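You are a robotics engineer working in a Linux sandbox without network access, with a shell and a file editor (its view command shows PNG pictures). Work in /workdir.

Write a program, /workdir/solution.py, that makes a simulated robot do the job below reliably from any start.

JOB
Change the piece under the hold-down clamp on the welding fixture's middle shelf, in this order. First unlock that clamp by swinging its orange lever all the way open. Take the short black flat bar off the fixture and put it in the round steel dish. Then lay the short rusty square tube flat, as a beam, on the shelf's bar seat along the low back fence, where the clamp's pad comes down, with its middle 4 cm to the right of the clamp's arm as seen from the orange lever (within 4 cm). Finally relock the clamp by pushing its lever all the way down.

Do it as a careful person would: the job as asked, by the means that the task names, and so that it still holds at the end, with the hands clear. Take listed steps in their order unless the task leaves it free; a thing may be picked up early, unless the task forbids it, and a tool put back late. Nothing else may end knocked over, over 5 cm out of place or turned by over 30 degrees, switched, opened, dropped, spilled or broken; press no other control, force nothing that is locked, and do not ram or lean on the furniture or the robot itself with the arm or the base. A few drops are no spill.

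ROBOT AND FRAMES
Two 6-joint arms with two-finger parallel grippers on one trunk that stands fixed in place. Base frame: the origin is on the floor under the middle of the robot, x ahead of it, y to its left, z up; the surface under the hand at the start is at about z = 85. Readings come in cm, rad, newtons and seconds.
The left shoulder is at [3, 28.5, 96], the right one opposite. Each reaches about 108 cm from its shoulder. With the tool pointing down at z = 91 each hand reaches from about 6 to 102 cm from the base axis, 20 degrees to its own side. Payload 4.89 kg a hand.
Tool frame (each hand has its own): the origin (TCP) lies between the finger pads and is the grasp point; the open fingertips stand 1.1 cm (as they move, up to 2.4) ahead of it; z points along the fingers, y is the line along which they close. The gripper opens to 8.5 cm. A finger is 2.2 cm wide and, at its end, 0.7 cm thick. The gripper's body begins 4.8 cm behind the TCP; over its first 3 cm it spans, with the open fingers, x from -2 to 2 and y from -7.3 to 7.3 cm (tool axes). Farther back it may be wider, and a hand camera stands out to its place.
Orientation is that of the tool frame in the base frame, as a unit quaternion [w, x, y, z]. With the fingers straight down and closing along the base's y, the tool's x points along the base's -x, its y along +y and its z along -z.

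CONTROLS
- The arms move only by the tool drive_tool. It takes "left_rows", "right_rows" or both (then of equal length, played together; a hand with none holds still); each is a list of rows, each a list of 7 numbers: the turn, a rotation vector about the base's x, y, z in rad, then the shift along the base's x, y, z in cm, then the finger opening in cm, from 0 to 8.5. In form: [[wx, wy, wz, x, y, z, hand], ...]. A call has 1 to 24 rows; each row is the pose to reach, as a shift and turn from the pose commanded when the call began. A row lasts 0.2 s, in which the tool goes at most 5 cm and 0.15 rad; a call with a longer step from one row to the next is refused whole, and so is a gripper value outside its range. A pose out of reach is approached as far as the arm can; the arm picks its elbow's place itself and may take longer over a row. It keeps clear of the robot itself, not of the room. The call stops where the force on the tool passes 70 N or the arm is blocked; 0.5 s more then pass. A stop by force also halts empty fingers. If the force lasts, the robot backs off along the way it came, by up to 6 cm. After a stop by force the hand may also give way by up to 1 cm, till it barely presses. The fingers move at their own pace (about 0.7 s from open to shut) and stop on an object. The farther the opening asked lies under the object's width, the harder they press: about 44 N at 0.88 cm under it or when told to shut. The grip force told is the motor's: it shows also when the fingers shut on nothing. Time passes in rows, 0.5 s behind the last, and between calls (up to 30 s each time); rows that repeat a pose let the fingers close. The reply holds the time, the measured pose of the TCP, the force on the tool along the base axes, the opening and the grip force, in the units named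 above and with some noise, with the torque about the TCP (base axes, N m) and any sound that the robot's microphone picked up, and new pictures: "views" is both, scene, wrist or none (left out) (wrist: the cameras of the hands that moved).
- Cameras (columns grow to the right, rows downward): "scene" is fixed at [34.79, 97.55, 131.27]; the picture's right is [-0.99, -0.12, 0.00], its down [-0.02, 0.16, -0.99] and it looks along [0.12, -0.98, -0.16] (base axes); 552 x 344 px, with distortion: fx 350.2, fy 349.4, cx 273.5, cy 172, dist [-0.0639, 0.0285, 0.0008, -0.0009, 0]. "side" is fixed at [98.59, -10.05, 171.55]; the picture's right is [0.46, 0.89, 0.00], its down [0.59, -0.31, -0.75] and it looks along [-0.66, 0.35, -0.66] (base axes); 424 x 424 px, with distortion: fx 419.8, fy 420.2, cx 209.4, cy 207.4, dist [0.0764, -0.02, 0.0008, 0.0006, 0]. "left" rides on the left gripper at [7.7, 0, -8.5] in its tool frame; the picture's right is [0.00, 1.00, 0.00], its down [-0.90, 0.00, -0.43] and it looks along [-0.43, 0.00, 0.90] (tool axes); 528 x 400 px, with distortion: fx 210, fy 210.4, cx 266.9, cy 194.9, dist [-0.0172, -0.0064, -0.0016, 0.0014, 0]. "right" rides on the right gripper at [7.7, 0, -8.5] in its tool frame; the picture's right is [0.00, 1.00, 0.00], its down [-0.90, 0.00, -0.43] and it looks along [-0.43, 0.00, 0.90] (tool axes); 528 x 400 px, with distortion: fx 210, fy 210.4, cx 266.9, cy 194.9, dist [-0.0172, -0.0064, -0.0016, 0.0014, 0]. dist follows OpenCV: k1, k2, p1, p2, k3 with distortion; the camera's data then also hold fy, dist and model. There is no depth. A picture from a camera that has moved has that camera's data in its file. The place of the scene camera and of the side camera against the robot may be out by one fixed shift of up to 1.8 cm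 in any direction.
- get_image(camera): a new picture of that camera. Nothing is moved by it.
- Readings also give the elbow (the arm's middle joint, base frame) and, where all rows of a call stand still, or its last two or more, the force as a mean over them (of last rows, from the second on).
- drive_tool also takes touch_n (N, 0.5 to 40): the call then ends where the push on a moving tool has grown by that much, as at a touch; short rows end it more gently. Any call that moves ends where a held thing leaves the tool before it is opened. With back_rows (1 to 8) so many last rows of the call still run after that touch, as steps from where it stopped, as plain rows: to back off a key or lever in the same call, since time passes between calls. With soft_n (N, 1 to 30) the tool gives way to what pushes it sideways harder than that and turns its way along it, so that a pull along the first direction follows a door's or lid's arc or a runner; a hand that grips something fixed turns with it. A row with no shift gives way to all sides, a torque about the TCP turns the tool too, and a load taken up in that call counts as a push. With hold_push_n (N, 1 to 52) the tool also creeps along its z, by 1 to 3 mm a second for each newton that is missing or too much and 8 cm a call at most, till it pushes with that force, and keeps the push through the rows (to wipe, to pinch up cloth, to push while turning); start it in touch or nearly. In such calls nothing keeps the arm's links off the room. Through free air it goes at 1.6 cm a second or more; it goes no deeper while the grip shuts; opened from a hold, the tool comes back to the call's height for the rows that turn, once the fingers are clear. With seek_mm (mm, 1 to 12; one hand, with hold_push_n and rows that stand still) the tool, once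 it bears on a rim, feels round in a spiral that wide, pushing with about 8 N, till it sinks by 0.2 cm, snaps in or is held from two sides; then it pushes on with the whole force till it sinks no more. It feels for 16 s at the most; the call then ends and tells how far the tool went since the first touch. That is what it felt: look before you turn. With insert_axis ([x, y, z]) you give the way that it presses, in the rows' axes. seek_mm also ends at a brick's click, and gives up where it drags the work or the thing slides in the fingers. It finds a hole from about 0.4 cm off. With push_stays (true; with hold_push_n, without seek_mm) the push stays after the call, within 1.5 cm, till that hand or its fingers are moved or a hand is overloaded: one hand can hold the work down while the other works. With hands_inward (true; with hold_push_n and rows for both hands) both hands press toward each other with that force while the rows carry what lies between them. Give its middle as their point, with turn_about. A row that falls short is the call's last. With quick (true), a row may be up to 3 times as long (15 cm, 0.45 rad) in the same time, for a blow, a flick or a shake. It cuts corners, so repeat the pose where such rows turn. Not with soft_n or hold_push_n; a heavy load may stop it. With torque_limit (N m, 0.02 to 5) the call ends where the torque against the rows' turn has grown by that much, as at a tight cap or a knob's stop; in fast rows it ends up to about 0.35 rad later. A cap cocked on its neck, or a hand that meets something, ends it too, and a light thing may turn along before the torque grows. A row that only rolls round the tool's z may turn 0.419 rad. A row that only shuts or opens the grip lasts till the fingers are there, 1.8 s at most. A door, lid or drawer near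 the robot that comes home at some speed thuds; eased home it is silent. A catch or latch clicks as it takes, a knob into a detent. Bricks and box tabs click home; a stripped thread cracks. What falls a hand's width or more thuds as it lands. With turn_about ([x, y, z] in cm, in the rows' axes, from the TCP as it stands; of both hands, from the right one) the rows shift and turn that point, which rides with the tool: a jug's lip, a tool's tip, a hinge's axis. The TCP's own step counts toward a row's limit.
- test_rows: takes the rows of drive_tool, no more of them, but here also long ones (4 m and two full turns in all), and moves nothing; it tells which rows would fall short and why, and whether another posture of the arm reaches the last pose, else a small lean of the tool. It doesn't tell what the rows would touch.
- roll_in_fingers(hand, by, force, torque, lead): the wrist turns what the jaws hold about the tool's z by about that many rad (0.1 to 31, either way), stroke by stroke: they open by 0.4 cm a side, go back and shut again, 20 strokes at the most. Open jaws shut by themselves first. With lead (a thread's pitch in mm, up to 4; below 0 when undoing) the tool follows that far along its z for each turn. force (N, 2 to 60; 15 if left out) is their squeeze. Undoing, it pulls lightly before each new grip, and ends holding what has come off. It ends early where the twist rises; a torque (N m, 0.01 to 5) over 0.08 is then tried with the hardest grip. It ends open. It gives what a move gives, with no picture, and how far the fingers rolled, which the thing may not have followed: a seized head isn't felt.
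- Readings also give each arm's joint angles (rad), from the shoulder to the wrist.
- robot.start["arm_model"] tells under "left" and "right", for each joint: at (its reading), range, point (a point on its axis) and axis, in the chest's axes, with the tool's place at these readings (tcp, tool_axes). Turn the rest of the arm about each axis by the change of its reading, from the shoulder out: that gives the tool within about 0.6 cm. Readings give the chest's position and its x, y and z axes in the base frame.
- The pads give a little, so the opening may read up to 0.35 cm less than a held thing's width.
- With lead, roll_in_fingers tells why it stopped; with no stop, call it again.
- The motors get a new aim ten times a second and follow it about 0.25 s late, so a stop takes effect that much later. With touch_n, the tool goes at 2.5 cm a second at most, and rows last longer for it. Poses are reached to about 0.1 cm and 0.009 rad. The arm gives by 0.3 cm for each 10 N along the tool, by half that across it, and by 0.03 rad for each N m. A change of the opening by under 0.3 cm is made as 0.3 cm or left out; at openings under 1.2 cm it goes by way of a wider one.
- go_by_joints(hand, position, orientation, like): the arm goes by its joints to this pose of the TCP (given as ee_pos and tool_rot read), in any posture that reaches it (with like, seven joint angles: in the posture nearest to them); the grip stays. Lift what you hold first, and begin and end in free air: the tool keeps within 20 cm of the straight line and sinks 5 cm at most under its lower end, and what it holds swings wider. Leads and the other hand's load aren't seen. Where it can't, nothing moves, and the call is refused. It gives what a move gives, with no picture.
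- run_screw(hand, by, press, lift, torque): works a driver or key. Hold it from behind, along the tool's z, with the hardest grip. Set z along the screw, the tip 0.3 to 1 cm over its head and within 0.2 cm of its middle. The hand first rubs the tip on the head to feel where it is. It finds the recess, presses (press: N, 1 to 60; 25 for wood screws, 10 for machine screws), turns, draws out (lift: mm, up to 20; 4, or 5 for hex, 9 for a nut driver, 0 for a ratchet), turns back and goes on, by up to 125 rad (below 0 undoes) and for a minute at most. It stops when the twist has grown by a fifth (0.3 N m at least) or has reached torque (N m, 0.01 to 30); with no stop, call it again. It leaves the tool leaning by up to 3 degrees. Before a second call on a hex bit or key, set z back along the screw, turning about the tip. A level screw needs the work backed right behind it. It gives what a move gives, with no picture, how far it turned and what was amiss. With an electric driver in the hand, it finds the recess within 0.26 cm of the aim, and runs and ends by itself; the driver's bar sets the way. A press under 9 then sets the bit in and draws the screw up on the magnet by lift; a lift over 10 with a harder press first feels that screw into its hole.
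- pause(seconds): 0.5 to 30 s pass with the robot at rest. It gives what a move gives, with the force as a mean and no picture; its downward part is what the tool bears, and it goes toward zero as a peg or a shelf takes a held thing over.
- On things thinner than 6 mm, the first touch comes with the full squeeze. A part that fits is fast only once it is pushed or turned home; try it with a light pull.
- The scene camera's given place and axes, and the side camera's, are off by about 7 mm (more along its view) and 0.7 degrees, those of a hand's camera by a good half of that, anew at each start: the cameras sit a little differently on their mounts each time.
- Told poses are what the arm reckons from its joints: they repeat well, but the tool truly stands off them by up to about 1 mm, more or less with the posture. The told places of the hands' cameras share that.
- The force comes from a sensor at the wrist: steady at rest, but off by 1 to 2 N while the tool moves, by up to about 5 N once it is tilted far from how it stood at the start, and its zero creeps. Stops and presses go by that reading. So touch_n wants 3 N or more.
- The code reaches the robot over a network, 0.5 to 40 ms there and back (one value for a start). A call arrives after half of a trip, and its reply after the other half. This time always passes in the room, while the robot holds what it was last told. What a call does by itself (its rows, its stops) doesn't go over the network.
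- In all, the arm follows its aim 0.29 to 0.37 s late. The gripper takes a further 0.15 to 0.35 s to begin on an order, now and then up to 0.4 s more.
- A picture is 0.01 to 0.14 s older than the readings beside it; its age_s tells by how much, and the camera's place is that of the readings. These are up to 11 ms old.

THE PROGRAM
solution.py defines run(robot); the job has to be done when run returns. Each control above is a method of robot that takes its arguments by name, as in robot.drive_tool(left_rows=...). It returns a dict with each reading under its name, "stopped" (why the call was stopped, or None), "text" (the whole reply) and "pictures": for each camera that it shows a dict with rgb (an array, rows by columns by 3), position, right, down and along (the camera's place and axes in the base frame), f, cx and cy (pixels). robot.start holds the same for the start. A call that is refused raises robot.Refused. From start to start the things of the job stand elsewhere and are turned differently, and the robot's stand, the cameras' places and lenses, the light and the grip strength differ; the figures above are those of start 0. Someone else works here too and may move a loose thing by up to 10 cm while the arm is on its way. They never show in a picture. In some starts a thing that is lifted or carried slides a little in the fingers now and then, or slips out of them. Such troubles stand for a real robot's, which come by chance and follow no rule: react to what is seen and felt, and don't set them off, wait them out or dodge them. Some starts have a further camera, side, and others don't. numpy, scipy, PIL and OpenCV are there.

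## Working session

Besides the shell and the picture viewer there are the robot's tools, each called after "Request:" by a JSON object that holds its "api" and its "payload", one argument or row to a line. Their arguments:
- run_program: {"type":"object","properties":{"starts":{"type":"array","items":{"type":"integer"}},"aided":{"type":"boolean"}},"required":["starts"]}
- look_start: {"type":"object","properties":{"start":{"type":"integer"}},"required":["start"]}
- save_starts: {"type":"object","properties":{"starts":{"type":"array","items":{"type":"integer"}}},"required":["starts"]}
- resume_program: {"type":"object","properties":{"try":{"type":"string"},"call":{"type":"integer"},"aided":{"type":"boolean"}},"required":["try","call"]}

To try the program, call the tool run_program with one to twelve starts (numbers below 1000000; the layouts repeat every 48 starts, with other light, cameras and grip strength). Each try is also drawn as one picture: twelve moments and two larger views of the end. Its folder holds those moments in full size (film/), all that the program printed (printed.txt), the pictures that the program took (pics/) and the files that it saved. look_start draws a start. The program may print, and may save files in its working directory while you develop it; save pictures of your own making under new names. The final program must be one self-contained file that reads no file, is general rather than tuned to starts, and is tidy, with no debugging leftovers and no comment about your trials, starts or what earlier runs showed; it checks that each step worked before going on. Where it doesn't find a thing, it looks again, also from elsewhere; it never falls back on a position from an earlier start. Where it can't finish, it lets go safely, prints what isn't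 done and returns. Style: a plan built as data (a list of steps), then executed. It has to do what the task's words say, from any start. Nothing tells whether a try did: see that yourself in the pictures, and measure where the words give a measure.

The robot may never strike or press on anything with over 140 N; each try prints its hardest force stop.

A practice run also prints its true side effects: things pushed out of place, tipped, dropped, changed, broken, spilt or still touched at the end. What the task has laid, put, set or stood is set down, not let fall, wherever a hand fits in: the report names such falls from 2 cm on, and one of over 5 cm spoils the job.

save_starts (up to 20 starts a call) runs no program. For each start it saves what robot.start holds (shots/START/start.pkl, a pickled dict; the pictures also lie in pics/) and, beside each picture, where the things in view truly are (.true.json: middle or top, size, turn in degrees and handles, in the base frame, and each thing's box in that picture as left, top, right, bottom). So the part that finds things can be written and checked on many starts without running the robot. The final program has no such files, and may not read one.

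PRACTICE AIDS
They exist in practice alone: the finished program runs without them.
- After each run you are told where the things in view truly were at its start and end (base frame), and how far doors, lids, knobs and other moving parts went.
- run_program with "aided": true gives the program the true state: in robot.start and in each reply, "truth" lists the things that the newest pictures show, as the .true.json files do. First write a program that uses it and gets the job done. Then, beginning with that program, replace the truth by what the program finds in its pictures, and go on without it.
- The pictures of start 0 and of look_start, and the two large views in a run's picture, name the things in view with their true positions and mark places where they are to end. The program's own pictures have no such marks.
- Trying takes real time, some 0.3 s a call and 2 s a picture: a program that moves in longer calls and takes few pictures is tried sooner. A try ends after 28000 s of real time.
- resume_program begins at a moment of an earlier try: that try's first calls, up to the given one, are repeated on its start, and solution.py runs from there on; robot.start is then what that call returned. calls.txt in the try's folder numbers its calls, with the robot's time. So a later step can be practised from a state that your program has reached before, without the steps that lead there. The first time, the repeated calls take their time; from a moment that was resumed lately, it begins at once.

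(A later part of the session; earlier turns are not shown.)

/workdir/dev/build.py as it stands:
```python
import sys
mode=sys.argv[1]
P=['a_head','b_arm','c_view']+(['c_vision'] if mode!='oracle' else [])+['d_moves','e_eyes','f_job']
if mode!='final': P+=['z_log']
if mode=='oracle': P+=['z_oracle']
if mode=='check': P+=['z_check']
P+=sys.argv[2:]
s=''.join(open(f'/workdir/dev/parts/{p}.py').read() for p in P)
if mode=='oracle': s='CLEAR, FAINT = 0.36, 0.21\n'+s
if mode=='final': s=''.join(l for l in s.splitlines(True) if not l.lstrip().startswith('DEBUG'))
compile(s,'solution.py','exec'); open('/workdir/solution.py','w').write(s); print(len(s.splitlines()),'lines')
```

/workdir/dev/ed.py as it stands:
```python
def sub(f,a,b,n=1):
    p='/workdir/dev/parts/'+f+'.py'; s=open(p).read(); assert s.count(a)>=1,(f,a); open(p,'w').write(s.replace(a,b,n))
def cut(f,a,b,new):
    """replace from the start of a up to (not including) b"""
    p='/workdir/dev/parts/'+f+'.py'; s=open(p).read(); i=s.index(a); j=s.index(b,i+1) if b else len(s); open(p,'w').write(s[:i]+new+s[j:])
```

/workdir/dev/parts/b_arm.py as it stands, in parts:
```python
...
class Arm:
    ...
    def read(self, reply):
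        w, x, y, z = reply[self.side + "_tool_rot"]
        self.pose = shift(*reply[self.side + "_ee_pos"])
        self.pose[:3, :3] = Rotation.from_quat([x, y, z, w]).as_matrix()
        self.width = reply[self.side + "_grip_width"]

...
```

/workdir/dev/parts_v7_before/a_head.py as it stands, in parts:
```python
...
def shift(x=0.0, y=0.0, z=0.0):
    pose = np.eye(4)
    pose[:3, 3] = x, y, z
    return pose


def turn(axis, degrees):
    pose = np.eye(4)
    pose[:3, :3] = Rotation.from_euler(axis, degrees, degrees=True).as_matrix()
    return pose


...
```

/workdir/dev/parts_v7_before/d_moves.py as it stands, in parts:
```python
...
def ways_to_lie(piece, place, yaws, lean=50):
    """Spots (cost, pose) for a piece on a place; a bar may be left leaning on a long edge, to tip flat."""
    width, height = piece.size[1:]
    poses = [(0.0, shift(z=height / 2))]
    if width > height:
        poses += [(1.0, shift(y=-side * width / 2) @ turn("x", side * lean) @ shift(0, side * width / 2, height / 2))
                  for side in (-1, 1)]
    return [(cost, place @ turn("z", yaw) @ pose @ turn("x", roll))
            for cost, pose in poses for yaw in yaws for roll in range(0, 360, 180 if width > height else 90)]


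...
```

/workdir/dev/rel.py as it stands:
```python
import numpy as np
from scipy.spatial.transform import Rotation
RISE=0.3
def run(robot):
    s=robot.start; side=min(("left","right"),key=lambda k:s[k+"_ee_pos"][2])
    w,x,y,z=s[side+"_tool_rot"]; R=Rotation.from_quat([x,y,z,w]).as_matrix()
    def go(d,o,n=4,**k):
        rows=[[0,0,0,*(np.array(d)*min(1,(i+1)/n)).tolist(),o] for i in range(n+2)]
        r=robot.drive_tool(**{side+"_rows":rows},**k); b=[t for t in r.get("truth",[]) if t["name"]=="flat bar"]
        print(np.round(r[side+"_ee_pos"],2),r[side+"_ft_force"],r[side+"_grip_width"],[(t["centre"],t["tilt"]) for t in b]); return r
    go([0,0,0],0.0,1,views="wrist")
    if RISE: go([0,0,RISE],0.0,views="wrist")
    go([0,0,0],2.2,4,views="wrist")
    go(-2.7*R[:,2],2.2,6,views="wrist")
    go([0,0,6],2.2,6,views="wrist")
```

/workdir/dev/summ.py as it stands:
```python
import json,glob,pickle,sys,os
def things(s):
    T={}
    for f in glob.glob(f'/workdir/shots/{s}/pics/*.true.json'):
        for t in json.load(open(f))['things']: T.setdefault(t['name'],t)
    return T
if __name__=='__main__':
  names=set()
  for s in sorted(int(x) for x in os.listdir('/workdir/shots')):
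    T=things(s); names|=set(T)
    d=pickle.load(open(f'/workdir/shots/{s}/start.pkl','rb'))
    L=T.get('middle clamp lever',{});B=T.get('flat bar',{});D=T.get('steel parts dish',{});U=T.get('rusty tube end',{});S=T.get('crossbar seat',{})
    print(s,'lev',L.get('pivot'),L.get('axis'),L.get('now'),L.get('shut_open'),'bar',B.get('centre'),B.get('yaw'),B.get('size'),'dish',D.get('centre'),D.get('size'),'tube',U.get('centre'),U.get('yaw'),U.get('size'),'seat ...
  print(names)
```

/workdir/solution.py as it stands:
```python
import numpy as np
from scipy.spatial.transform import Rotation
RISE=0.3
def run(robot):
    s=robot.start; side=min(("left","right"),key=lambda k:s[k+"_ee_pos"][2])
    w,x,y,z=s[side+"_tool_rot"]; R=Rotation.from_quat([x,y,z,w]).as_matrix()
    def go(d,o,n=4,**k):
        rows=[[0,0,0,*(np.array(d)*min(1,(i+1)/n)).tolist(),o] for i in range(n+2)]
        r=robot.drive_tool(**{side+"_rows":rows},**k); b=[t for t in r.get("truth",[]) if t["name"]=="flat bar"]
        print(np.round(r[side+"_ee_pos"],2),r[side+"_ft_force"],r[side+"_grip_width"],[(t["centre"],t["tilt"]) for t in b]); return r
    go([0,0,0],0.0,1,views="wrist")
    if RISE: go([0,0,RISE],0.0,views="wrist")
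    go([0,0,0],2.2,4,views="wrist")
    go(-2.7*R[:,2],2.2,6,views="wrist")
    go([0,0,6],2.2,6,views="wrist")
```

Request:
{"api": "resume_program", "payload": {
  "try": "034_start1011",
  "call": 59,
  "aided": true
}}

```text
start 1011: the program ran to its end; ended at 165 s after 5 calls; force stops 0; side effects: none; picture: runs/035_start1011/film.png
truly, at the start (base frame, cm): middle clamp lever middle [77.8, 13.8, 116.8], turned to -0.0 degrees (shut 0.0, open 58.0); flat bar middle [94.0, 10.0, 112.9], turned -90.0 degrees; steel parts dish middle [65.4, -9.2, 87.1], turned 141.0 degrees; rusty tube end middle [70.4, 14.7, 86.3], turned 80.0 degrees; crossbar seat top [95.4, 15.1, 112.3], turned -90.0 degrees
truly, at the end (base frame, cm): middle clamp lever middle [79.1, 13.8, 123.9], turned to 57.7 degrees (shut 0.0, open 58.0); flat bar middle [66.1, -9.3, 88.1], turned -99.0 degrees; steel parts dish middle [65.4, -9.2, 87.1], turned 141.0 degrees; rusty tube end middle [70.4, 14.7, 86.3], turned 80.0 degrees; crossbar seat top [95.4, 15.1, 112.3], turned -90.0 degrees; knurled table bolt middle [87.5, -2.5, 86.2], turned -90.0 degrees; foot plate middle [95.9, -12.6, 104.8], turned -90.0 degrees; foot plate middle [62.4, -50.0, 91.3], turned -90.0 degrees; foot plate middle [63.3, -50.2, 90.7], turned -90.0 degrees; foot plate middle [63.0, -50.2, 90.1], turned -90.0 degrees; foot plate middle [62.5, -50.1, 89.5], turned -88.0 degrees; foot plate middle [62.6, -50.2, 87.7], turned -92.0 degrees; foot plate middle [62.4, -50.3, 87.1], turned -91.0 degrees; foot plate middle [63.1, -50.2, 86.5], turned -92.0 degrees; foot plate middle [62.8, -50.1, 85.9], turned -88.0 degrees; foot plate middle [62.6, -50.1, 85.3], turned -90.0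 degrees
truly, parts that move: middle clamp lever turns from 0 (shut) to 58 (open) degrees: -0 at the start, -0 to 57.8 on the way, 57.7 at the end; middle clamp bar turns from -1 (shut) to 82 (open) degrees: -0 at the start, -0 to 79.3 on the way, 78.9 at the end; right clamp bar turns from -1 (shut) to 82 (open) degrees: 0 at the start, 0 to 0 on the way, -0 at the end; right push clamp lever turns from 0 (shut) to 98 (open) degrees: 0 at the start, 0 to 0 on the way, 0 at the end; right clamp lever turns from 0 (shut) to 58 (open) degrees: -0 at the start, -0 to -0 on the way, 0 at the end; left clamp bar turns from -1 (shut) to 82 (open) degrees: 0 at the start, 0 to 0 on the way, -0 at the end; left push clamp lever turns from 0 (shut) to 98 (open) degrees: 98 at the start, 98 to 98 on the way, 98 at the end; left push clamp plunger slides from -1 (shut) to 14 (open) mm: 12.1 at the start, 12.1 to 12.1 on the way, 12.1 at the end
[ 64.17 -13.63  90.82] [-1.6, 1.5, -2.4] 1.19 [([66.6, -9.5, 88.7], 58)]
[ 64.23 -13.61  91.05] [-1.0, 1.4, -2.6] 1.19 [([66.6, -9.5, 89.0], 58)]
[ 64.22 -13.62  91.14] [-0.4, 1.2, 0.2] 2.23 [([66.1, -9.3, 88.1], 73)]
[ 62.69 -14.33  93.23] [-1.2, 0.7, 0.1] 2.23 [([66.1, -9.3, 88.1], 73)]
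[ 62.62 -14.29  99.2 ] [-0.7, 0.6, 0.3] 2.23 [([66.1, -9.3, 88.1], 73)]
```

Request:
{"api": "resume_program", "payload": {
  "try": "033_start2029",
  "call": 63,
  "aided": true
}}

```text
start 2029: the program ran to its end; ended at 187 s after 5 calls; force stops 0; side effects: none; picture: runs/036_start2029/film.png
truly, at the start (base frame, cm): middle clamp lever middle [62.8, 8.8, 116.8], turned to -0.0 degrees (shut 0.0, open 58.0); flat bar middle [79.0, 5.0, 112.9], turned -90.0 degrees; steel parts dish middle [49.9, -9.3, 87.1], turned -126.0 degrees; rusty tube end middle [52.6, 17.2, 86.3], turned 0.0 degrees; crossbar seat top [80.4, 10.1, 112.3], turned -90.0 degrees; right clamp bar middle [76.3, -21.0, 138.7], turned to 0.0 degrees (shut -1.0, open 82.0); right push clamp plunger middle [81.1, -20.6, 133.5], slid to 0.0 (shut -0.1, open 1.4)
truly, at the end (base frame, cm): middle clamp lever middle [64.1, 8.8, 123.9], turned to 57.7 degrees (shut 0.0, open 58.0); flat bar middle [49.5, -9.6, 87.4], turned -79.0 degrees; steel parts dish middle [50.0, -9.4, 87.1], turned -127.0 degrees; rusty tube end middle [52.6, 17.2, 86.3], turned 0.0 degrees; crossbar seat top [80.4, 10.1, 112.3], turned -90.0 degrees; knurled table bolt middle [72.5, -7.5, 86.2], turned -90.0 degrees; foot plate middle [80.9, -17.6, 104.8], turned -90.0 degrees; knurled table bolt middle [82.5, -2.5, 86.2], turned -90.0 degrees; foot plate middle [47.4, -55.0, 91.3], turned -90.0 degrees; foot plate middle [48.3, -55.2, 90.7], turned -90.0 degrees; foot plate middle [48.0, -55.2, 90.1], turned -90.0 degrees; middle clamp bar middle [72.2, 8.8, 122.4], turned to 79.1 degrees (shut -1.0, open 82.0); welding fixture middle [78.7, 9.8, 115.6], turned -90.0 degrees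; foot plate middle [47.5, -55.1, 89.5], turned -88.0 degrees; foot plate middle [48.2, -55.0, 88.9], turned -89.0 degrees; foot plate middle [48.1, -55.0, 88.3], turned -92.0 degrees
truly, parts that move: middle clamp lever turns from 0 (shut) to 58 (open) degrees: -0 at the start, -0 to 58 on the way, 57.7 at the end; right clamp bar turns from -1 (shut) to 82 (open) degrees: 0 at the start, 0 to 0 on the way, -0 at the end; right push clamp plunger slides from -1 (shut) to 14 (open) mm: 0 at the start, 0 to 0 on the way, -0 at the end; middle clamp bar turns from -1 (shut) to 82 (open) degrees: -0 at the start, -0 to 79.7 on the way, 79.1 at the end; right push clamp lever turns from 0 (shut) to 98 (open) degrees: 0 at the start, 0 to 0 on the way, 0 at the end; right clamp lever turns from 0 (shut) to 58 (open) degrees: -0 at the start, -0 to -0 on the way, 0 at the end; left clamp bar turns from -1 (shut) to 82 (open) degrees: 0 at the start, 0 to 0 on the way, -0 at the end; left push clamp lever turns from 0 (shut) to 98 (open) degrees: 98 at the start, 98 to 98 on the way, 98 at the end
[ 51.21 -14.41  90.6 ] [-0.7, 3.0, -1.8] 1.22 [([51.1, -9.1, 88.6], 58)]
[ 51.3  -14.48  90.87] [0.2, 1.0, -3.7] 1.22 [([51.2, -9.2, 88.8], 58)]
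[ 51.29 -14.48  90.86] [-0.8, 0.7, -0.5] 2.17 [([50.9, -9.2, 88.3], 58)]
[ 50.3  -15.87  92.92] [0.2, 0.9, 0.2] 2.17 [([49.5, -9.6, 87.4], 14)]
[ 50.32 -15.86  98.95] [-0.1, 0.7, -0.4] 2.17 [([49.5, -9.6, 87.4], 14)]
```

```bash
cd /workdir; python - <<'E'
s=open('dev/rel.py').read()
s=s.replace('''    if RISE: go([0,0,RISE],0.0,views="wrist")
''','''    n=R[:,1]*np.sign(-R[2,1])*[1,1,0]; n/=np.linalg.norm(n)
    go(0.8*n+[0,0,0.3],0.0,views="wrist")
    go([0,0,-2],0.0,17,views="wrist",touch_n=5.0)
''')
open('dev/rel.py','w').write(s)
E
cp dev/rel.py solution.py
```

```text
(no output)
```

Request:
{"api": "resume_program", "payload": {
  "try": "034_start1011",
  "call": 59,
  "aided": true
}}

```text
start 1011: the program ran to its end; ended at 168 s after 6 calls; force stops 0; side effects: none; picture: runs/037_start1011/film.png
truly, at the start (base frame, cm): middle clamp lever middle [77.8, 13.8, 116.8], turned to -0.0 degrees (shut 0.0, open 58.0); flat bar middle [94.0, 10.0, 112.9], turned -90.0 degrees; steel parts dish middle [65.4, -9.2, 87.1], turned 141.0 degrees; rusty tube end middle [70.4, 14.7, 86.3], turned 80.0 degrees; crossbar seat top [95.4, 15.1, 112.3], turned -90.0 degrees
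truly, at the end (base frame, cm): middle clamp lever middle [79.1, 13.8, 123.9], turned to 57.7 degrees (shut 0.0, open 58.0); flat bar middle [65.4, -9.1, 87.1], turned -103.0 degrees; steel parts dish middle [65.4, -9.1, 87.1], turned 141.0 degrees; rusty tube end middle [70.4, 14.7, 86.3], turned 80.0 degrees; crossbar seat top [95.4, 15.1, 112.3], turned -90.0 degrees; knurled table bolt middle [87.5, -2.5, 86.2], turned -90.0 degrees; foot plate middle [95.9, -12.6, 104.8], turned -90.0 degrees; foot plate middle [62.4, -50.0, 91.3], turned -90.0 degrees; foot plate middle [63.3, -50.2, 90.7], turned -90.0 degrees; foot plate middle [63.0, -50.2, 90.1], turned -90.0 degrees; foot plate middle [62.5, -50.1, 89.5], turned -88.0 degrees; foot plate middle [62.6, -50.2, 87.7], turned -92.0 degrees; foot plate middle [62.4, -50.3, 87.1], turned -91.0 degrees; foot plate middle [63.1, -50.2, 86.5], turned -92.0 degrees; foot plate middle [62.8, -50.1, 85.9], turned -88.0 degrees; foot plate middle [62.6, -50.1, 85.3], turned -90.0 degrees
truly, parts that move: middle clamp lever turns from 0 (shut) to 58 (open) degrees: -0 at the start, -0 to 57.7 on the way, 57.7 at the end; middle clamp bar turns from -1 (shut) to 82 (open) degrees: 78.9 at the start, 78.9 to 78.9 on the way, 78.9 at the end
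[ 64.17 -13.63  90.82] [-1.6, 1.5, -2.4] 1.19 [([66.6, -9.5, 88.7], 58)]
[ 63.4  -13.43  91.12] [-0.6, 0.9, -2.7] 1.19 [([65.8, -9.3, 89.0], 58)]
[ 63.42 -13.45  90.1 ] [-1.3, 0.0, -1.6] 1.19 [([65.8, -9.3, 88.1], 58)]
[ 63.41 -13.44  90.1 ] [-1.4, 0.8, 0.2] 2.27 [([65.6, -9.3, 88.0], 47)]
[ 61.88 -14.08  92.21] [-1.0, 0.8, -0.1] 2.23 [([65.4, -9.1, 87.1], 2)]
[ 61.87 -14.08  98.17] [-1.0, 0.7, 0.2] 2.23 [([65.4, -9.1, 87.1], 2)]
```

Request:
{"api": "resume_program", "payload": {
  "try": "033_start2029",
  "call": 63,
  "aided": true
}}

```text
start 2029: the program ran to its end; ended at 190 s after 6 calls; force stops 0; side effects: none; picture: runs/038_start2029/film.png
truly, at the start (base frame, cm): middle clamp lever middle [62.8, 8.8, 116.8], turned to -0.0 degrees (shut 0.0, open 58.0); flat bar middle [79.0, 5.0, 112.9], turned -90.0 degrees; steel parts dish middle [49.9, -9.3, 87.1], turned -126.0 degrees; rusty tube end middle [52.6, 17.2, 86.3], turned 0.0 degrees; crossbar seat top [80.4, 10.1, 112.3], turned -90.0 degrees; right clamp bar middle [76.3, -21.0, 138.7], turned to 0.0 degrees (shut -1.0, open 82.0); right push clamp plunger middle [81.1, -20.6, 133.5], slid to 0.0 (shut -0.1, open 1.4)
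truly, at the end (base frame, cm): middle clamp lever middle [64.1, 8.8, 123.9], turned to 57.7 degrees (shut 0.0, open 58.0); flat bar middle [49.4, -9.5, 87.4], turned -73.0 degrees; steel parts dish middle [50.0, -9.4, 87.1], turned -127.0 degrees; rusty tube end middle [52.6, 17.2, 86.3], turned 0.0 degrees; crossbar seat top [80.4, 10.1, 112.3], turned -90.0 degrees; knurled table bolt middle [72.5, -7.5, 86.2], turned -90.0 degrees; foot plate middle [80.9, -17.6, 104.8], turned -90.0 degrees; knurled table bolt middle [82.5, -2.5, 86.2], turned -90.0 degrees; welding fixture middle [78.7, 9.8, 115.6], turned -90.0 degrees; middle clamp bar middle [72.2, 8.8, 122.4], turned to 79.1 degrees (shut -1.0, open 82.0); left clamp bar middle [76.3, 41.2, 138.1], turned to -0.0 degrees (shut -1.0, open 82.0); left push clamp lever middle [77.1, 43.6, 133.6], turned to 98.0 degrees (shut 0.0, open 98.0)
truly, parts that move: middle clamp lever turns from 0 (shut) to 58 (open) degrees: -0 at the start, -0 to 57.7 on the way, 57.7 at the end; right clamp bar turns from -1 (shut) to 82 (open) degrees: 0 at the start, 0 to 0 on the way, 0 at the end; right push clamp plunger slides from -1 (shut) to 14 (open) mm: 0 at the start, 0 to 0 on the way, 0 at the end; left clamp bar turns from -1 (shut) to 82 (open) degrees: -0 at the start, -0 to -0 on the way, -0 at the end; left push clamp lever turns from 0 (shut) to 98 (open) degrees: 98 at the start, 98 to 98 on the way, 98 at the end; middle clamp bar turns from -1 (shut) to 82 (open) degrees: 79.1 at the start, 79.1 to 79.1 on the way, 79.1 at the end
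[ 51.21 -14.41  90.6 ] [-0.7, 3.0, -1.8] 1.22 [([51.1, -9.1, 88.6], 58)]
[ 50.51 -14.66  90.9 ] [0.3, 0.9, -3.7] 1.22 [([50.4, -9.4, 88.8], 58)]
[ 50.47 -14.63  90.13] [-0.5, 0.9, -2.1] 1.22 [([50.4, -9.3, 88.1], 58)]
[ 50.57 -14.66  90.1 ] [-0.6, 0.4, -0.1] 2.17 [([50.2, -9.4, 88.0], 50)]
[ 49.52 -16.06  92.13] [-0.1, 0.8, -0.2] 2.17 [([49.4, -9.5, 87.4], 15)]
[ 49.57 -16.09  98.17] [-0.3, 0.8, -0.1] 2.17 [([49.4, -9.5, 87.4], 15)]
```

```bash
cd /workdir/dev; python - <<'E'
from ed import *
sub('d_moves','shift(y=-side * width / 2) @ turn("x", side * lean)','shift(y=-side * width / 4) @ turn("x", side * lean)')
E
cd ..; python dev/build.py final; export OMP_NUM_THREADS=1 OPENBLAS_NUM_THREADS=1; timeout 570 python dev/mock.py none 1 > /tmp/m_none.txt 2>&1; grep -c ^ok /tmp/m_none.txt; grep -v ^ok /tmp/m_none.txt | cut -c1-250; awk '{for(i=1;i<=NF;i++) if($i=="calls") printf "%s:%s ",$2,$(i+1)}' /tmp/m_none.txt
```

```text
1797 lines
48
0:106 1:107 2:107 3:128 4:106 5:131 6:131 7:110 8:105 9:104 10:105 11:109 12:107 13:124 14:105 15:106 16:104 17:107 18:124 19:103 20:110 21:107 22:104 23:106 24:110 25:108 26:103 27:108 28:129 29:105 30:107 31:109 32:108 33:106 34:107 35:107 36:108 37:110 38:105 39:107 40:128 41:113 42:107 43:108 44:106 45:105 46:128 47:125 
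```

Request:
{"api": "run_program", "payload": {
  "starts": [1059,1061,1069,1074,1084,1085,1096,1103]
}}

```text
start 1059: the program ran to its end; ended at 2125 s after 677 calls; force stops 0; side effects: none; picture: runs/039_start1059/film.png
truly, at the start (base frame, cm): middle clamp lever middle [77.8, 13.8, 116.8], turned to -0.0 degrees (shut 0.0, open 58.0); flat bar middle [94.0, 10.0, 112.9], turned -90.0 degrees; steel parts dish middle [65.4, -9.2, 87.1], turned 141.0 degrees; rusty tube end middle [70.4, 14.7, 86.3], turned 80.0 degrees; crossbar seat top [95.4, 15.1, 112.3], turned -90.0 degrees
truly, at the end (base frame, cm): middle clamp lever middle [79.1, 13.8, 123.8], turned to 57.5 degrees (shut 0.0, open 58.0); flat bar middle [64.7, -9.5, 87.4], turned 118.0 degrees; steel parts dish middle [65.3, -9.2, 87.1], turned 140.0 degrees; rusty tube end middle [70.9, 14.0, 86.3], turned 81.0 degrees; crossbar seat top [95.4, 15.1, 112.3], turned -90.0 degrees
truly, parts that move: middle clamp lever turns from 0 (shut) to 58 (open) degrees: -0 at the start, -0 to 57.9 on the way, 57.5 at the end; middle clamp bar turns from -1 (shut) to 82 (open) degrees: -0 at the start, -0 to 79.4 on the way, 78.3 at the end; right clamp bar turns from -1 (shut) to 82 (open) degrees: 0 at the start, 0 to 0 on the way, -0 at the end; right push clamp plunger slides from -1 (shut) to 14 (open) mm: 0 at the start, 0 to 0 on the way, -0 at the end; right push clamp lever turns from 0 (shut) to 98 (open) degrees: 0 at the start, 0 to 0 on the way, 0 at the end; right clamp lever turns from 0 (shut) to 58 (open) degrees: -0 at the start, -0 to -0 on the way, 0 at the end; left clamp bar turns from -1 (shut) to 82 (open) degrees: 0 at the start, 0 to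 0 on the way, -0 at the end; left push clamp lever turns from 0 (shut) to 98 (open) degrees: 98 at the start, 98 to 98 on the way, 98 at the end
Done: find the fixture.
Done: unlock the middle clamp.
Done: put the flat bar in the dish.
Trying to lay the tube on the bar seat: no hand can get at the square tube where it lies.
Trying to lay the tube on the bar seat: no hand can get at the square tube where it lies.
Trying to lay the tube on the bar seat: no hand can get at the square tube where it lies.
Trying to lay the tube on the bar seat: no hand can get at the square tube where it lies.
Trying to lay the tube on the bar seat: no hand can get at the square tube where it lies.
Trying to lay the tube on the bar seat: no hand can get at the square tube where it lies.
Trying to lay the tube on the bar seat: no hand can get at the square tube where it lies.
Trying to lay the tube on the bar seat: no hand can get at the square tube where it lies.
Trying to lay the tube on the bar seat: no hand can get at the square tube where it lies.
Trying to lay the tube on the bar seat: no hand can get at the square tube where it lies.
Trying to lay the tube on the bar seat: no hand can get at the square tube where it lies.
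Trying to lay the tube on the bar seat: no hand can get at the square tube where it lies.
Trying to lay the tube on the bar seat: no hand can get at the square tube where it lies.
Trying to lay the tube on the bar seat: no hand can get at the square tube where it lies.
Trying to lay the tube on the bar seat: no hand can get at the square tube where it lies.
Trying to lay the tube on the bar seat: no hand can get at the square tube where it lies.
Trying to lay the tube on the bar seat: no hand can get at the square tube where it lies.
Trying to lay the tube on the bar seat: no hand can get at the square tube where it lies.
Trying to lay the tube on the bar seat: no hand can get at the square tube where it lies.
Not done: lay the tube on the bar seat; relock the middle clamp; see that both pieces are still in place; take the hands away.

start 1061: the program ran to its end; ended at 335 s after 131 calls; force stops 0; side effects: none; picture: runs/039_start1061/film.png
truly, at the start (base frame, cm): middle clamp lever middle [67.8, 13.8, 116.8], turned to -0.0 degrees (shut 0.0, open 58.0); flat bar middle [84.0, 10.0, 112.9], turned -90.0 degrees; steel parts dish middle [58.5, -32.0, 87.1], turned -109.0 degrees; rusty tube end middle [58.1, 19.5, 86.3], turned 162.0 degrees; crossbar seat top [85.4, 15.1, 112.3], turned -90.0 degrees; right clamp bar middle [81.3, -16.0, 138.7], turned to 0.0 degrees (shut -1.0, open 82.0)
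truly, at the end (base frame, cm): middle clamp lever middle [67.8, 13.8, 116.8], turned to -0.0 degrees (shut 0.0, open 58.0); flat bar middle [58.4, -31.7, 87.3], turned -162.0 degrees; steel parts dish middle [58.5, -32.0, 87.1], turned -109.0 degrees; rusty tube end middle [85.4, 9.5, 113.6], turned -89.0 degrees; crossbar seat top [85.4, 15.1, 112.3], turned -90.0 degrees
truly, parts that move: middle clamp lever turns from 0 (shut) to 58 (open) degrees: -0 at the start, -0 to 57.9 on the way, -0 at the end; right clamp bar turns from -1 (shut) to 82 (open) degrees: 0 at the start, 0 to 0 on the way, -0 at the end; middle clamp bar turns from -1 (shut) to 82 (open) degrees: -0 at the start, -0 to 79.4 on the way, 0 at the end; right push clamp lever turns from 0 (shut) to 98 (open) degrees: 0 at the start, 0 to 0 on the way, 0 at the end; right clamp lever turns from 0 (shut) to 58 (open) degrees: -0 at the start, -0 to -0 on the way, 0 at the end; left clamp bar turns from -1 (shut) to 82 (open) degrees: 0 at the start, 0 to 0 on the way, -0 at the end; left push clamp plunger slides from -1 (shut) to 14 (open) mm: 12.1 at the start, 12.1 to 12.1 on the way, 12.1 at the end; left push clamp lever turns from 0 (shut) to 98 (open) degrees: 98 at the start, 98 to 98 on the way, 98 at the end
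Done: find the fixture.
Done: unlock the middle clamp.
Done: put the flat bar in the dish.
Done: lay the tube on the bar seat.
Done: relock the middle clamp.
Done: see that both pieces are still in place.
Done: take the hands away.

start 1069: the program ran to its end; ended at 548 s after 207 calls; force stops 0; side effects: none; picture: runs/039_start1069/film.png
truly, at the start (base frame, cm): middle clamp lever middle [62.8, 8.8, 116.8], turned to -0.0 degrees (shut 0.0, open 58.0); flat bar middle [79.0, 5.0, 112.9], turned -90.0 degrees; steel parts dish middle [49.9, -9.3, 87.1], turned -126.0 degrees; rusty tube end middle [52.6, 17.2, 86.3], turned 0.0 degrees; crossbar seat top [80.4, 10.1, 112.3], turned -90.0 degrees; right clamp bar middle [76.3, -21.0, 138.7], turned to 0.0 degrees (shut -1.0, open 82.0)
truly, at the end (base frame, cm): middle clamp lever middle [62.8, 8.8, 116.8], turned to -0.0 degrees (shut 0.0, open 58.0); flat bar middle [49.8, -9.3, 87.3], turned -92.0 degrees; steel parts dish middle [49.9, -9.3, 87.1], turned -126.0 degrees; rusty tube end middle [80.4, 4.9, 113.6], turned 91.0 degrees; crossbar seat top [80.4, 10.1, 112.3], turned -90.0 degrees; left clamp bar middle [76.3, 41.2, 138.1], turned to -0.0 degrees (shut -1.0, open 82.0)
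truly, parts that move: middle clamp lever turns from 0 (shut) to 58 (open) degrees: -0 at the start, -0 to 58 on the way, -0 at the end; right clamp bar turns from -1 (shut) to 82 (open) degrees: 0 at the start, 0 to 0 on the way, -0 at the end; middle clamp bar turns from -1 (shut) to 82 (open) degrees: -0 at the start, -0 to 79.8 on the way, 0 at the end; right push clamp plunger slides from -1 (shut) to 14 (open) mm: 0 at the start, 0 to 0 on the way, -0 at the end; right push clamp lever turns from 0 (shut) to 98 (open) degrees: 0 at the start, 0 to 0 on the way, 0 at the end; right clamp lever turns from 0 (shut) to 58 (open) degrees: -0 at the start, -0 to -0 on the way, 0 at the end; left clamp bar turns from -1 (shut) to 82 (open) degrees: 0 at the start, 0 to 0 on the way, -0 at the end; left push clamp lever turns from 0 (shut) to 98 (open) degrees: 98 at the start, 98 to 98 on the way, 98 at the end
Done: find the fixture.
Done: unlock the middle clamp.
Done: put the flat bar in the dish.
Trying to lay the tube on the bar seat: the left arm was held up: stopped in row 13 (left hand): the held thing left the tool; the commanded pose is now the measured one.
The square tube slipped out of the left hand.
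Done: lay the tube on the bar seat.
Done: relock the middle clamp.
Done: see that both pieces are still in place.
Done: take the hands away.

start 1074: the program ran to its end; ended at 306 s after 121 calls; force stops 0; side effects: none; picture: runs/039_start1074/film.png
truly, at the start (base frame, cm): middle clamp lever middle [72.8, 28.8, 116.8], turned to -0.0 degrees (shut 0.0, open 58.0); flat bar middle [89.0, 25.0, 112.9], turned -90.0 degrees; steel parts dish middle [58.7, -14.7, 87.1], turned -164.0 degrees; rusty tube end middle [60.1, 21.8, 86.3], turned 63.0 degrees; crossbar seat top [90.4, 30.1, 112.3], turned -90.0 degrees
truly, at the end (base frame, cm): middle clamp lever middle [72.8, 28.8, 116.8], turned to -0.0 degrees (shut 0.0, open 58.0); flat bar middle [58.3, -15.1, 87.3], turned 116.0 degrees; steel parts dish middle [58.7, -14.8, 87.1], turned -163.0 degrees; rusty tube end middle [90.2, 25.1, 113.6], turned 90.0 degrees; crossbar seat top [90.4, 30.1, 112.3], turned -90.0 degrees
truly, parts that move: middle clamp lever turns from 0 (shut) to 58 (open) degrees: -0 at the start, -0 to 57.8 on the way, -0 at the end; middle clamp bar turns from -1 (shut) to 82 (open) degrees: -0 at the start, -0 to 79.1 on the way, 0 at the end; right clamp bar turns from -1 (shut) to 82 (open) degrees: 0 at the start, 0 to 0 on the way, -0 at the end; right push clamp lever turns from 0 (shut) to 98 (open) degrees: 0 at the start, 0 to 0 on the way, 0 at the end; right clamp lever turns from 0 (shut) to 58 (open) degrees: -0 at the start, -0 to -0 on the way, 0 at the end; left clamp bar turns from -1 (shut) to 82 (open) degrees: 0 at the start, 0 to 0 on the way, -0 at the end; left push clamp plunger slides from -1 (shut) to 14 (open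) mm: 12.1 at the start, 12.1 to 12.1 on the way, 12.1 at the end; left push clamp lever turns from 0 (shut) to 98 (open) degrees: 98 at the start, 98 to 98 on the way, 98 at the end
Done: find the fixture.
Done: unlock the middle clamp.
Done: put the flat bar in the dish.
Done: lay the tube on the bar seat.
Done: relock the middle clamp.
Done: see that both pieces are still in place.
Done: take the hands away.

start 1084: the program ran to its end; ended at 334 s after 127 calls; force stops 0; side effects: none; picture: runs/039_start1084/film.png
truly, at the start (base frame, cm): middle clamp lever middle [72.8, 18.8, 116.8], turned to -0.0 degrees (shut 0.0, open 58.0); flat bar middle [89.0, 15.0, 112.9], turned -90.0 degrees; steel parts dish middle [60.8, -23.8, 87.1], turned -31.0 degrees; rusty tube end middle [60.1, 5.1, 86.3], turned 64.0 degrees; crossbar seat top [90.4, 20.1, 112.3], turned -90.0 degrees
truly, at the end (base frame, cm): middle clamp lever middle [72.8, 18.8, 116.8], turned to -0.0 degrees (shut 0.0, open 58.0); flat bar middle [60.5, -24.1, 87.3], turned 120.0 degrees; steel parts dish middle [60.8, -23.9, 87.1], turned -31.0 degrees; rusty tube end middle [90.4, 14.0, 113.6], turned 91.0 degrees; crossbar seat top [90.4, 20.1, 112.3], turned -90.0 degrees
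truly, parts that move: middle clamp lever turns from 0 (shut) to 58 (open) degrees: -0 at the start, -0 to 57.8 on the way, -0 at the end; middle clamp bar turns from -1 (shut) to 82 (open) degrees: -0 at the start, -0 to 79.1 on the way, 0 at the end; right clamp bar turns from -1 (shut) to 82 (open) degrees: 0 at the start, 0 to 0 on the way, -0 at the end; right push clamp plunger slides from -1 (shut) to 14 (open) mm: 0 at the start, 0 to 0 on the way, -0 at the end; right push clamp lever turns from 0 (shut) to 98 (open) degrees: 0 at the start, 0 to 0 on the way, 0 at the end; right clamp lever turns from 0 (shut) to 58 (open) degrees: -0 at the start, -0 to -0 on the way, 0 at the end; left clamp bar turns from -1 (shut) to 82 (open) degrees: 0 at the start, 0 to 0 on the way, -0 at the end; left push clamp plunger slides from -1 (shut) to 14 (open) mm: 12.1 at the start, 12.1 to 12.1 on the way, 12.1 at the end
Done: find the fixture.
Done: unlock the middle clamp.
Done: put the flat bar in the dish.
Done: lay the tube on the bar seat.
Done: relock the middle clamp.
Done: see that both pieces are still in place.
Done: take the hands away.

start 1085: the program ran to its end; ended at 421 s after 169 calls; force stops 0; side effects: none; picture: runs/039_start1085/film.png
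truly, at the start (base frame, cm): middle clamp lever middle [57.8, 13.8, 116.8], turned to -0.0 degrees (shut 0.0, open 58.0); flat bar middle [74.0, 10.0, 112.9], turned -90.0 degrees; steel parts dish middle [41.2, -15.9, 87.1], turned 81.0 degrees; rusty tube end middle [51.4, 4.4, 86.3], turned 80.0 degrees; crossbar seat top [75.4, 15.1, 112.3], turned -90.0 degrees; right clamp bar middle [71.3, -16.0, 138.7], turned to 0.0 degrees (shut -1.0, open 82.0); right push clamp plunger middle [76.1, -15.6, 133.5], slid to 0.0 (shut -0.1, open 1.4); right push clamp lever middle [74.7, -23.6, 133.5], turned to 0.0 degrees (shut 0.0, open 98.0); right clamp lever middle [72.9, -29.5, 138.7], turned to -0.0 degrees (shut 0.0, open 58.0); middle clamp bar middle [71.4, 13.8, 118.2], turned to -0.0 degrees (shut -1.0, open 82.0)
truly, at the end (base frame, cm): middle clamp lever middle [57.8, 13.8, 116.8], turned to -0.0 degrees (shut 0.0, open 58.0); flat bar middle [41.2, -15.9, 87.1], turned 120.0 degrees; steel parts dish middle [41.2, -15.9, 87.1], turned 81.0 degrees; rusty tube end middle [75.4, 9.8, 113.6], turned 90.0 degrees; crossbar seat top [75.4, 15.1, 112.3], turned -90.0 degrees; left clamp bar middle [71.3, 46.2, 138.1], turned to -0.0 degrees (shut -1.0, open 82.0); left push clamp lever middle [72.1, 48.6, 133.6], turned to 98.0 degrees (shut 0.0, open 98.0); left clamp lever middle [72.9, 59.7, 138.1], turned to 0.0 degrees (shut 0.0, open 58.0); left push clamp plunger middle [76.1, 47.0, 133.6], slid to 1.21 (shut -0.1, open 1.4); foot plate middle [42.4, -50.0, 91.3], turned -90.0 degrees; right clamp lever middle [72.9, -29.5, 138.7], turned to 0.0 degrees (shut 0.0, open 58.0); foot plate middle [43.3, -50.2, 90.7], turned -90.0 degrees
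truly, parts that move: middle clamp lever turns from 0 (shut) to 58 (open) degrees: -0 at the start, -0 to 58 on the way, -0 at the end; right clamp bar turns from -1 (shut) to 82 (open) degrees: 0 at the start, 0 to 0 on the way, -0 at the end; right push clamp plunger slides from -1 (shut) to 14 (open) mm: 0 at the start, 0 to 0 on the way, 0 at the end; right push clamp lever turns from 0 (shut) to 98 (open) degrees: 0 at the start, 0 to 0 on the way, 0 at the end; right clamp lever turns from 0 (shut) to 58 (open) degrees: -0 at the start, -0 to -0 on the way, 0 at the end; middle clamp bar turns from -1 (shut) to 82 (open) degrees: -0 at the start, -0 to 79.8 on the way, 0 at the end; left clamp bar turns from -1 (shut) to 82 (open) degrees: 0 at the start, 0 to 0 on the way, -0 at the end; left push clamp plunger slides from -1 (shut) to 14 (open) mm: 12.1 at the start, 12.1 to 12.1 on the way, 12.1 at the end
Done: find the fixture.
Done: unlock the middle clamp.
Trying to put the flat bar in the dish: the flat bar is not where it was.
Done: put the flat bar in the dish.
Trying to lay the tube on the bar seat: the left arm was held up: stopped in row 8 (left hand): the held thing left the tool; the commanded pose is now the measured one.
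The square tube slipped out of the left hand.
Done: lay the tube on the bar seat.
Done: relock the middle clamp.
Done: see that both pieces are still in place.
Done: take the hands away.

start 1096: the program ran to its end; ended at 354 s after 129 calls; force stops 0; side effects: none; picture: runs/039_start1096/film.png
truly, at the start (base frame, cm): middle clamp lever middle [77.8, 13.8, 116.8], turned to -0.0 degrees (shut 0.0, open 58.0); flat bar middle [94.0, 10.0, 112.9], turned -90.0 degrees; steel parts dish middle [66.3, -23.9, 87.1], turned -9.0 degrees; rusty tube end middle [73.7, 21.9, 86.3], turned -89.0 degrees; crossbar seat top [95.4, 15.1, 112.3], turned -90.0 degrees
truly, at the end (base frame, cm): middle clamp lever middle [77.8, 13.8, 116.8], turned to -0.0 degrees (shut 0.0, open 58.0); flat bar middle [66.3, -23.9, 87.1], turned 132.0 degrees; steel parts dish middle [66.3, -23.9, 87.1], turned -9.0 degrees; rusty tube end middle [95.4, 9.3, 113.6], turned 90.0 degrees; crossbar seat top [95.4, 15.1, 112.3], turned -90.0 degrees
truly, parts that move: middle clamp lever turns from 0 (shut) to 58 (open) degrees: -0 at the start, -0 to 57.9 on the way, -0 at the end; middle clamp bar turns from -1 (shut) to 82 (open) degrees: -0 at the start, -0 to 79.5 on the way, 0 at the end; right clamp bar turns from -1 (shut) to 82 (open) degrees: 0 at the start, 0 to 0 on the way, -0 at the end; right push clamp plunger slides from -1 (shut) to 14 (open) mm: 0 at the start, 0 to 0 on the way, -0 at the end; right push clamp lever turns from 0 (shut) to 98 (open) degrees: 0 at the start, 0 to 0 on the way, 0 at the end; right clamp lever turns from 0 (shut) to 58 (open) degrees: -0 at the start, -0 to -0 on the way, 0 at the end; left clamp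 bar turns from -1 (shut) to 82 (open) degrees: 0 at the start, 0 to 0 on the way, -0 at the end; left push clamp lever turns from 0 (shut) to 98 (open) degrees: 98 at the start, 98 to 98 on the way, 98 at the end
Done: find the fixture.
Done: unlock the middle clamp.
Done: put the flat bar in the dish.
Done: lay the tube on the bar seat.
Done: relock the middle clamp.
Done: see that both pieces are still in place.
Done: take the hands away.

start 1103: the program ran to its end; ended at 287 s after 115 calls; force stops 0; side effects: none; picture: runs/039_start1103/film.png
truly, at the start (base frame, cm): middle clamp lever middle [42.8, 18.8, 116.8], turned to -0.0 degrees (shut 0.0, open 58.0); flat bar middle [59.0, 15.0, 112.9], turned -90.0 degrees; steel parts dish middle [32.3, -25.7, 87.1], turned -145.0 degrees; rusty tube end middle [39.2, 10.7, 86.3], turned 107.0 degrees; crossbar seat top [60.4, 20.1, 112.3], turned -90.0 degrees; right clamp bar middle [56.3, -11.0, 138.7], turned to 0.0 degrees (shut -1.0, open 82.0); right push clamp plunger middle [61.1, -10.6, 133.5], slid to 0.0 (shut -0.1, open 1.4); right push clamp lever middle [59.7, -18.6, 133.5], turned to 0.0 degrees (shut 0.0, open 98.0); left clamp bar middle [56.3, 51.2, 138.1], turned to 0.0 degrees (shut -1.0, open 82.0); right clamp lever middle [57.9, -24.5, 138.7], turned to -0.0 degrees (shut 0.0, open 58.0); left push clamp lever middle [57.1, 53.6, 133.6], turned to 98.0 degrees (shut 0.0, open 98.0); middle clamp bar middle [56.4, 18.8, 118.2], turned to -0.0 degrees (shut -1.0, open 82.0); left push clamp plunger middle [61.1, 52.0, 133.6], slid to 1.21 (shut -0.1, open 1.4); foot plate middle [60.9, -7.6, 104.8], turned -90.0 degrees; left clamp lever middle [57.9,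 64.7, 138.1], turned to -0.0 degrees (shut 0.0, open 58.0)
truly, at the end (base frame, cm): middle clamp lever middle [42.8, 18.8, 116.8], turned to -0.0 degrees (shut 0.0, open 58.0); flat bar middle [32.4, -25.8, 87.2], turned 0.0 degrees; steel parts dish middle [32.4, -25.7, 87.1], turned -145.0 degrees; rusty tube end middle [60.3, 14.9, 113.6], turned -90.0 degrees; crossbar seat top [60.4, 20.1, 112.3], turned -90.0 degrees; left clamp bar middle [56.3, 51.2, 138.1], turned to -0.0 degrees (shut -1.0, open 82.0); left push clamp lever middle [57.1, 53.6, 133.6], turned to 98.0 degrees (shut 0.0, open 98.0); left push clamp plunger middle [61.1, 52.0, 133.6], slid to 1.21 (shut -0.1, open 1.4); left clamp lever middle [57.9, 64.7, 138.1], turned to 0.0 degrees (shut 0.0, open 58.0); right clamp lever middle [57.9, -24.5, 138.7], turned to 0.0 degrees (shut 0.0, open 58.0); right push clamp lever middle [59.7, -18.6, 133.5], turned to 0.0 degrees (shut 0.0, open 98.0); foot plate middle [60.4, 46.8, 104.8], turned -90.0 degrees; middle clamp bar middle [56.4, 18.8, 118.2], turned to 0.0 degrees (shut -1.0, open 82.0); foot plate middle [27.4, -45.0, 91.3], turned -90.0 degrees; foot plate middle [28.3, -45.2, 90.7], turned -90.0 degrees; right clamp bar middle [56.3, -11.0, 138.7], turned to -0.0 degrees (shut -1.0, open 82.0)
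truly, parts that move: middle clamp lever turns from 0 (shut) to 58 (open) degrees: -0 at the start, -0 to 57.8 on the way, -0 at the end; right clamp bar turns from -1 (shut) to 82 (open) degrees: 0 at the start, 0 to 0 on the way, -0 at the end; right push clamp plunger slides from -1 (shut) to 14 (open) mm: 0 at the start, 0 to 0 on the way, 0 at the end; right push clamp lever turns from 0 (shut) to 98 (open) degrees: 0 at the start, 0 to 0 on the way, 0 at the end; left clamp bar turns from -1 (shut) to 82 (open) degrees: 0 at the start, 0 to 0 on the way, -0 at the end; right clamp lever turns from 0 (shut) to 58 (open) degrees: -0 at the start, -0 to -0 on the way, 0 at the end; left push clamp lever turns from 0 (shut) to 98 (open) degrees: 98 at the start, 98 to 98 on the way, 98 at the end; middle clamp bar turns from -1 (shut) to 82 (open) degrees: -0 at the start, -0 to 79.4 on the way, 0 at the end
Done: find the fixture.
Done: unlock the middle clamp.
Done: put the flat bar in the dish.
Done: lay the tube on the bar seat.
Done: relock the middle clamp.
Done: see that both pieces are still in place.
Done: take the hands away.
```

View /workdir/runs/039_start1059/film.png

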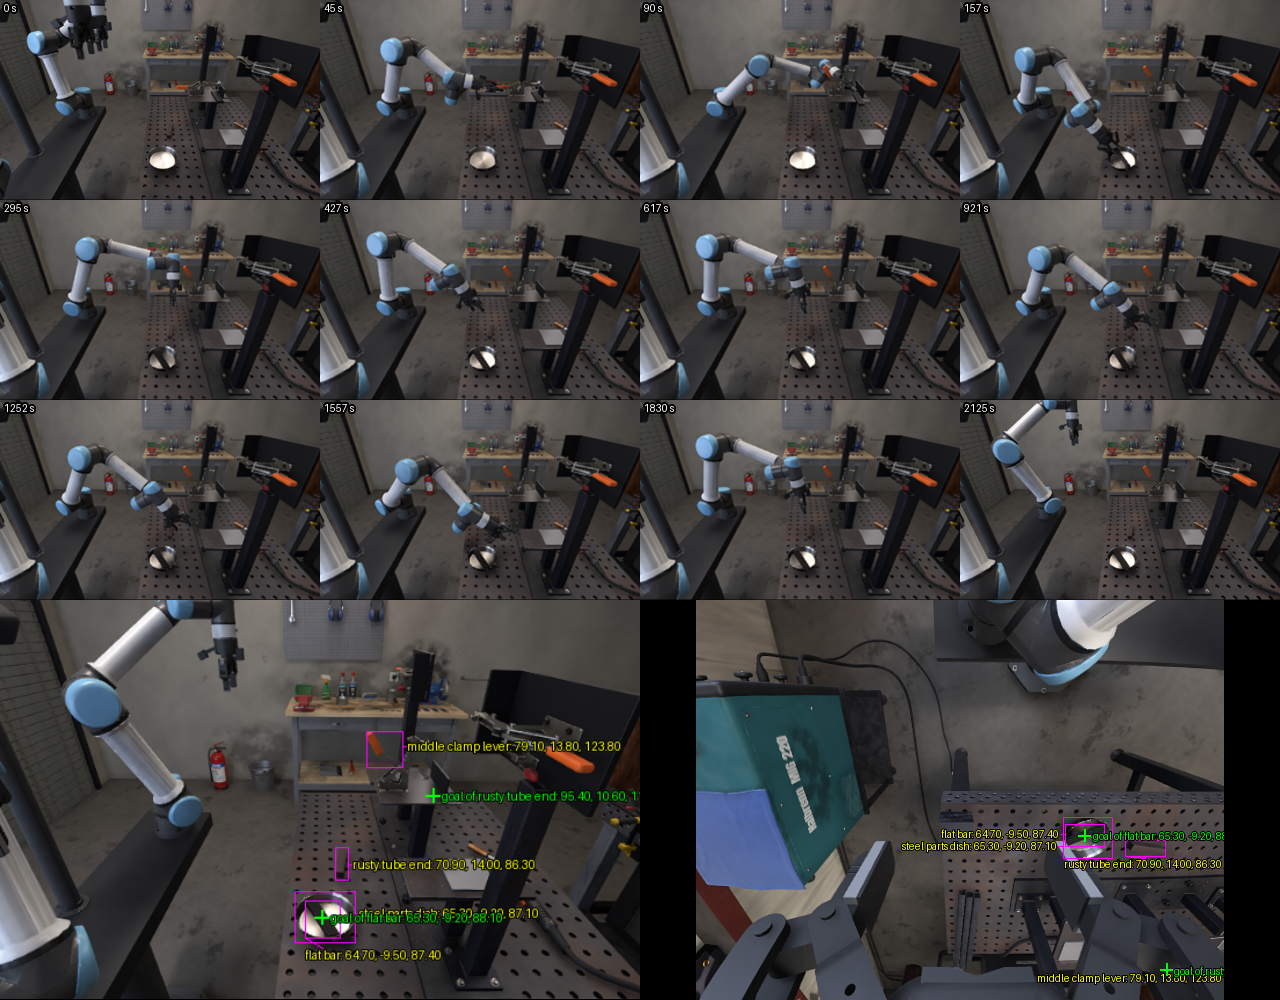

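```bash
cd /workdir; sed -n 55,110p runs/039_start1059/calls.txt | awk '{printf "%s:%s%s ", $1,$2,($4=="get_image"?"(img)":"")}'; cat dev/t21.py | head -30
```

```text
55:140.7(img) 56:142.8 57:148.7 58:153.5 59:156.2 60:157.2 61:158.4 62:160.7 63:164.3 64:168.7 65:168.7(img) 66:173.8 67:173.8(img) 68:200.2 69:202.7 70:206.9 71:212.3 72:215.3 73:217.5 74:217.5(img) 75:243.7 76:243.7(img) 77:268.5 78:268.5(img) 79:294.7 80:294.7(img) 81:298.7 82:298.7(img) 83:301.9 84:301.9(img) 85:305.0 86:305.0(img) 87:313.4 88:313.4(img) 89:317.1 90:317.1(img) 91:321.0 92:321.0(img) 93:325.6 94:325.7(img) 95:334.3 96:334.3(img) 97:338.1 98:338.1(img) 99:341.8 100:341.8(img) 101:344.9 102:344.9(img) 103:349.6 104:349.6(img) 105:353.2 106:353.2(img) 107:358.7 108:358.7(img) 109:364.2 110:366.4 import sys,time; sys.path.insert(0,'/workdir/dev')
from data import *
from summ import things
G={}; load_code(G); globals().update(G)
def setup(s):
    class R: start=pickle.load(open(f'/workdir/shots/{s}/start.pkl','rb'))
    T=things(s); room=Room([Arm(R,'left'),Arm(R,'right')]); room.clamp=shift(*T['middle clamp lever']['pivot']); room.lever=LEVER_OPEN
    room.dish=shift(*T['steel parts dish']['centre'][:2],85); t=T['rusty tube end']; room.pieces[TUBE.name]=TUBE._replace(pose=shift(*t['centre'][:2],86.25)@turn('z',t['yaw']))
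    return room,Planner(room)
if __name__=='__main__':
  for s,x,y,a in eval(sys.argv[1]):
    room,pl=setup(s); p=BAR._replace(pose=room.clamp@shift(x,y,-32.3)@turn('z',a)); room.pieces[p.name]=p
    t=time.time(); d=pl.best_drag(p)
    print(s,x,y,a,d and (d.arm.side,room.local(d.way[1]@shift(z=2.4))[:2,3],(d.way[2]-d.way[1])[:2,3]),round(time.time()-t,1))
```

Request:
{"api": "save_starts", "payload": {
  "starts": [1059,1011,1096]
}}

```text
shots/1059: start.pkl, pics/000_scene.true.json, pics/000_right.true.json, pics/000_left.true.json, pics/000_side.true.json
shots/1011: start.pkl, pics/000_scene.true.json, pics/000_right.true.json, pics/000_left.true.json, pics/000_side.true.json
shots/1096: start.pkl, pics/000_scene.true.json, pics/000_right.true.json, pics/000_left.true.json, pics/000_side.true.json
```

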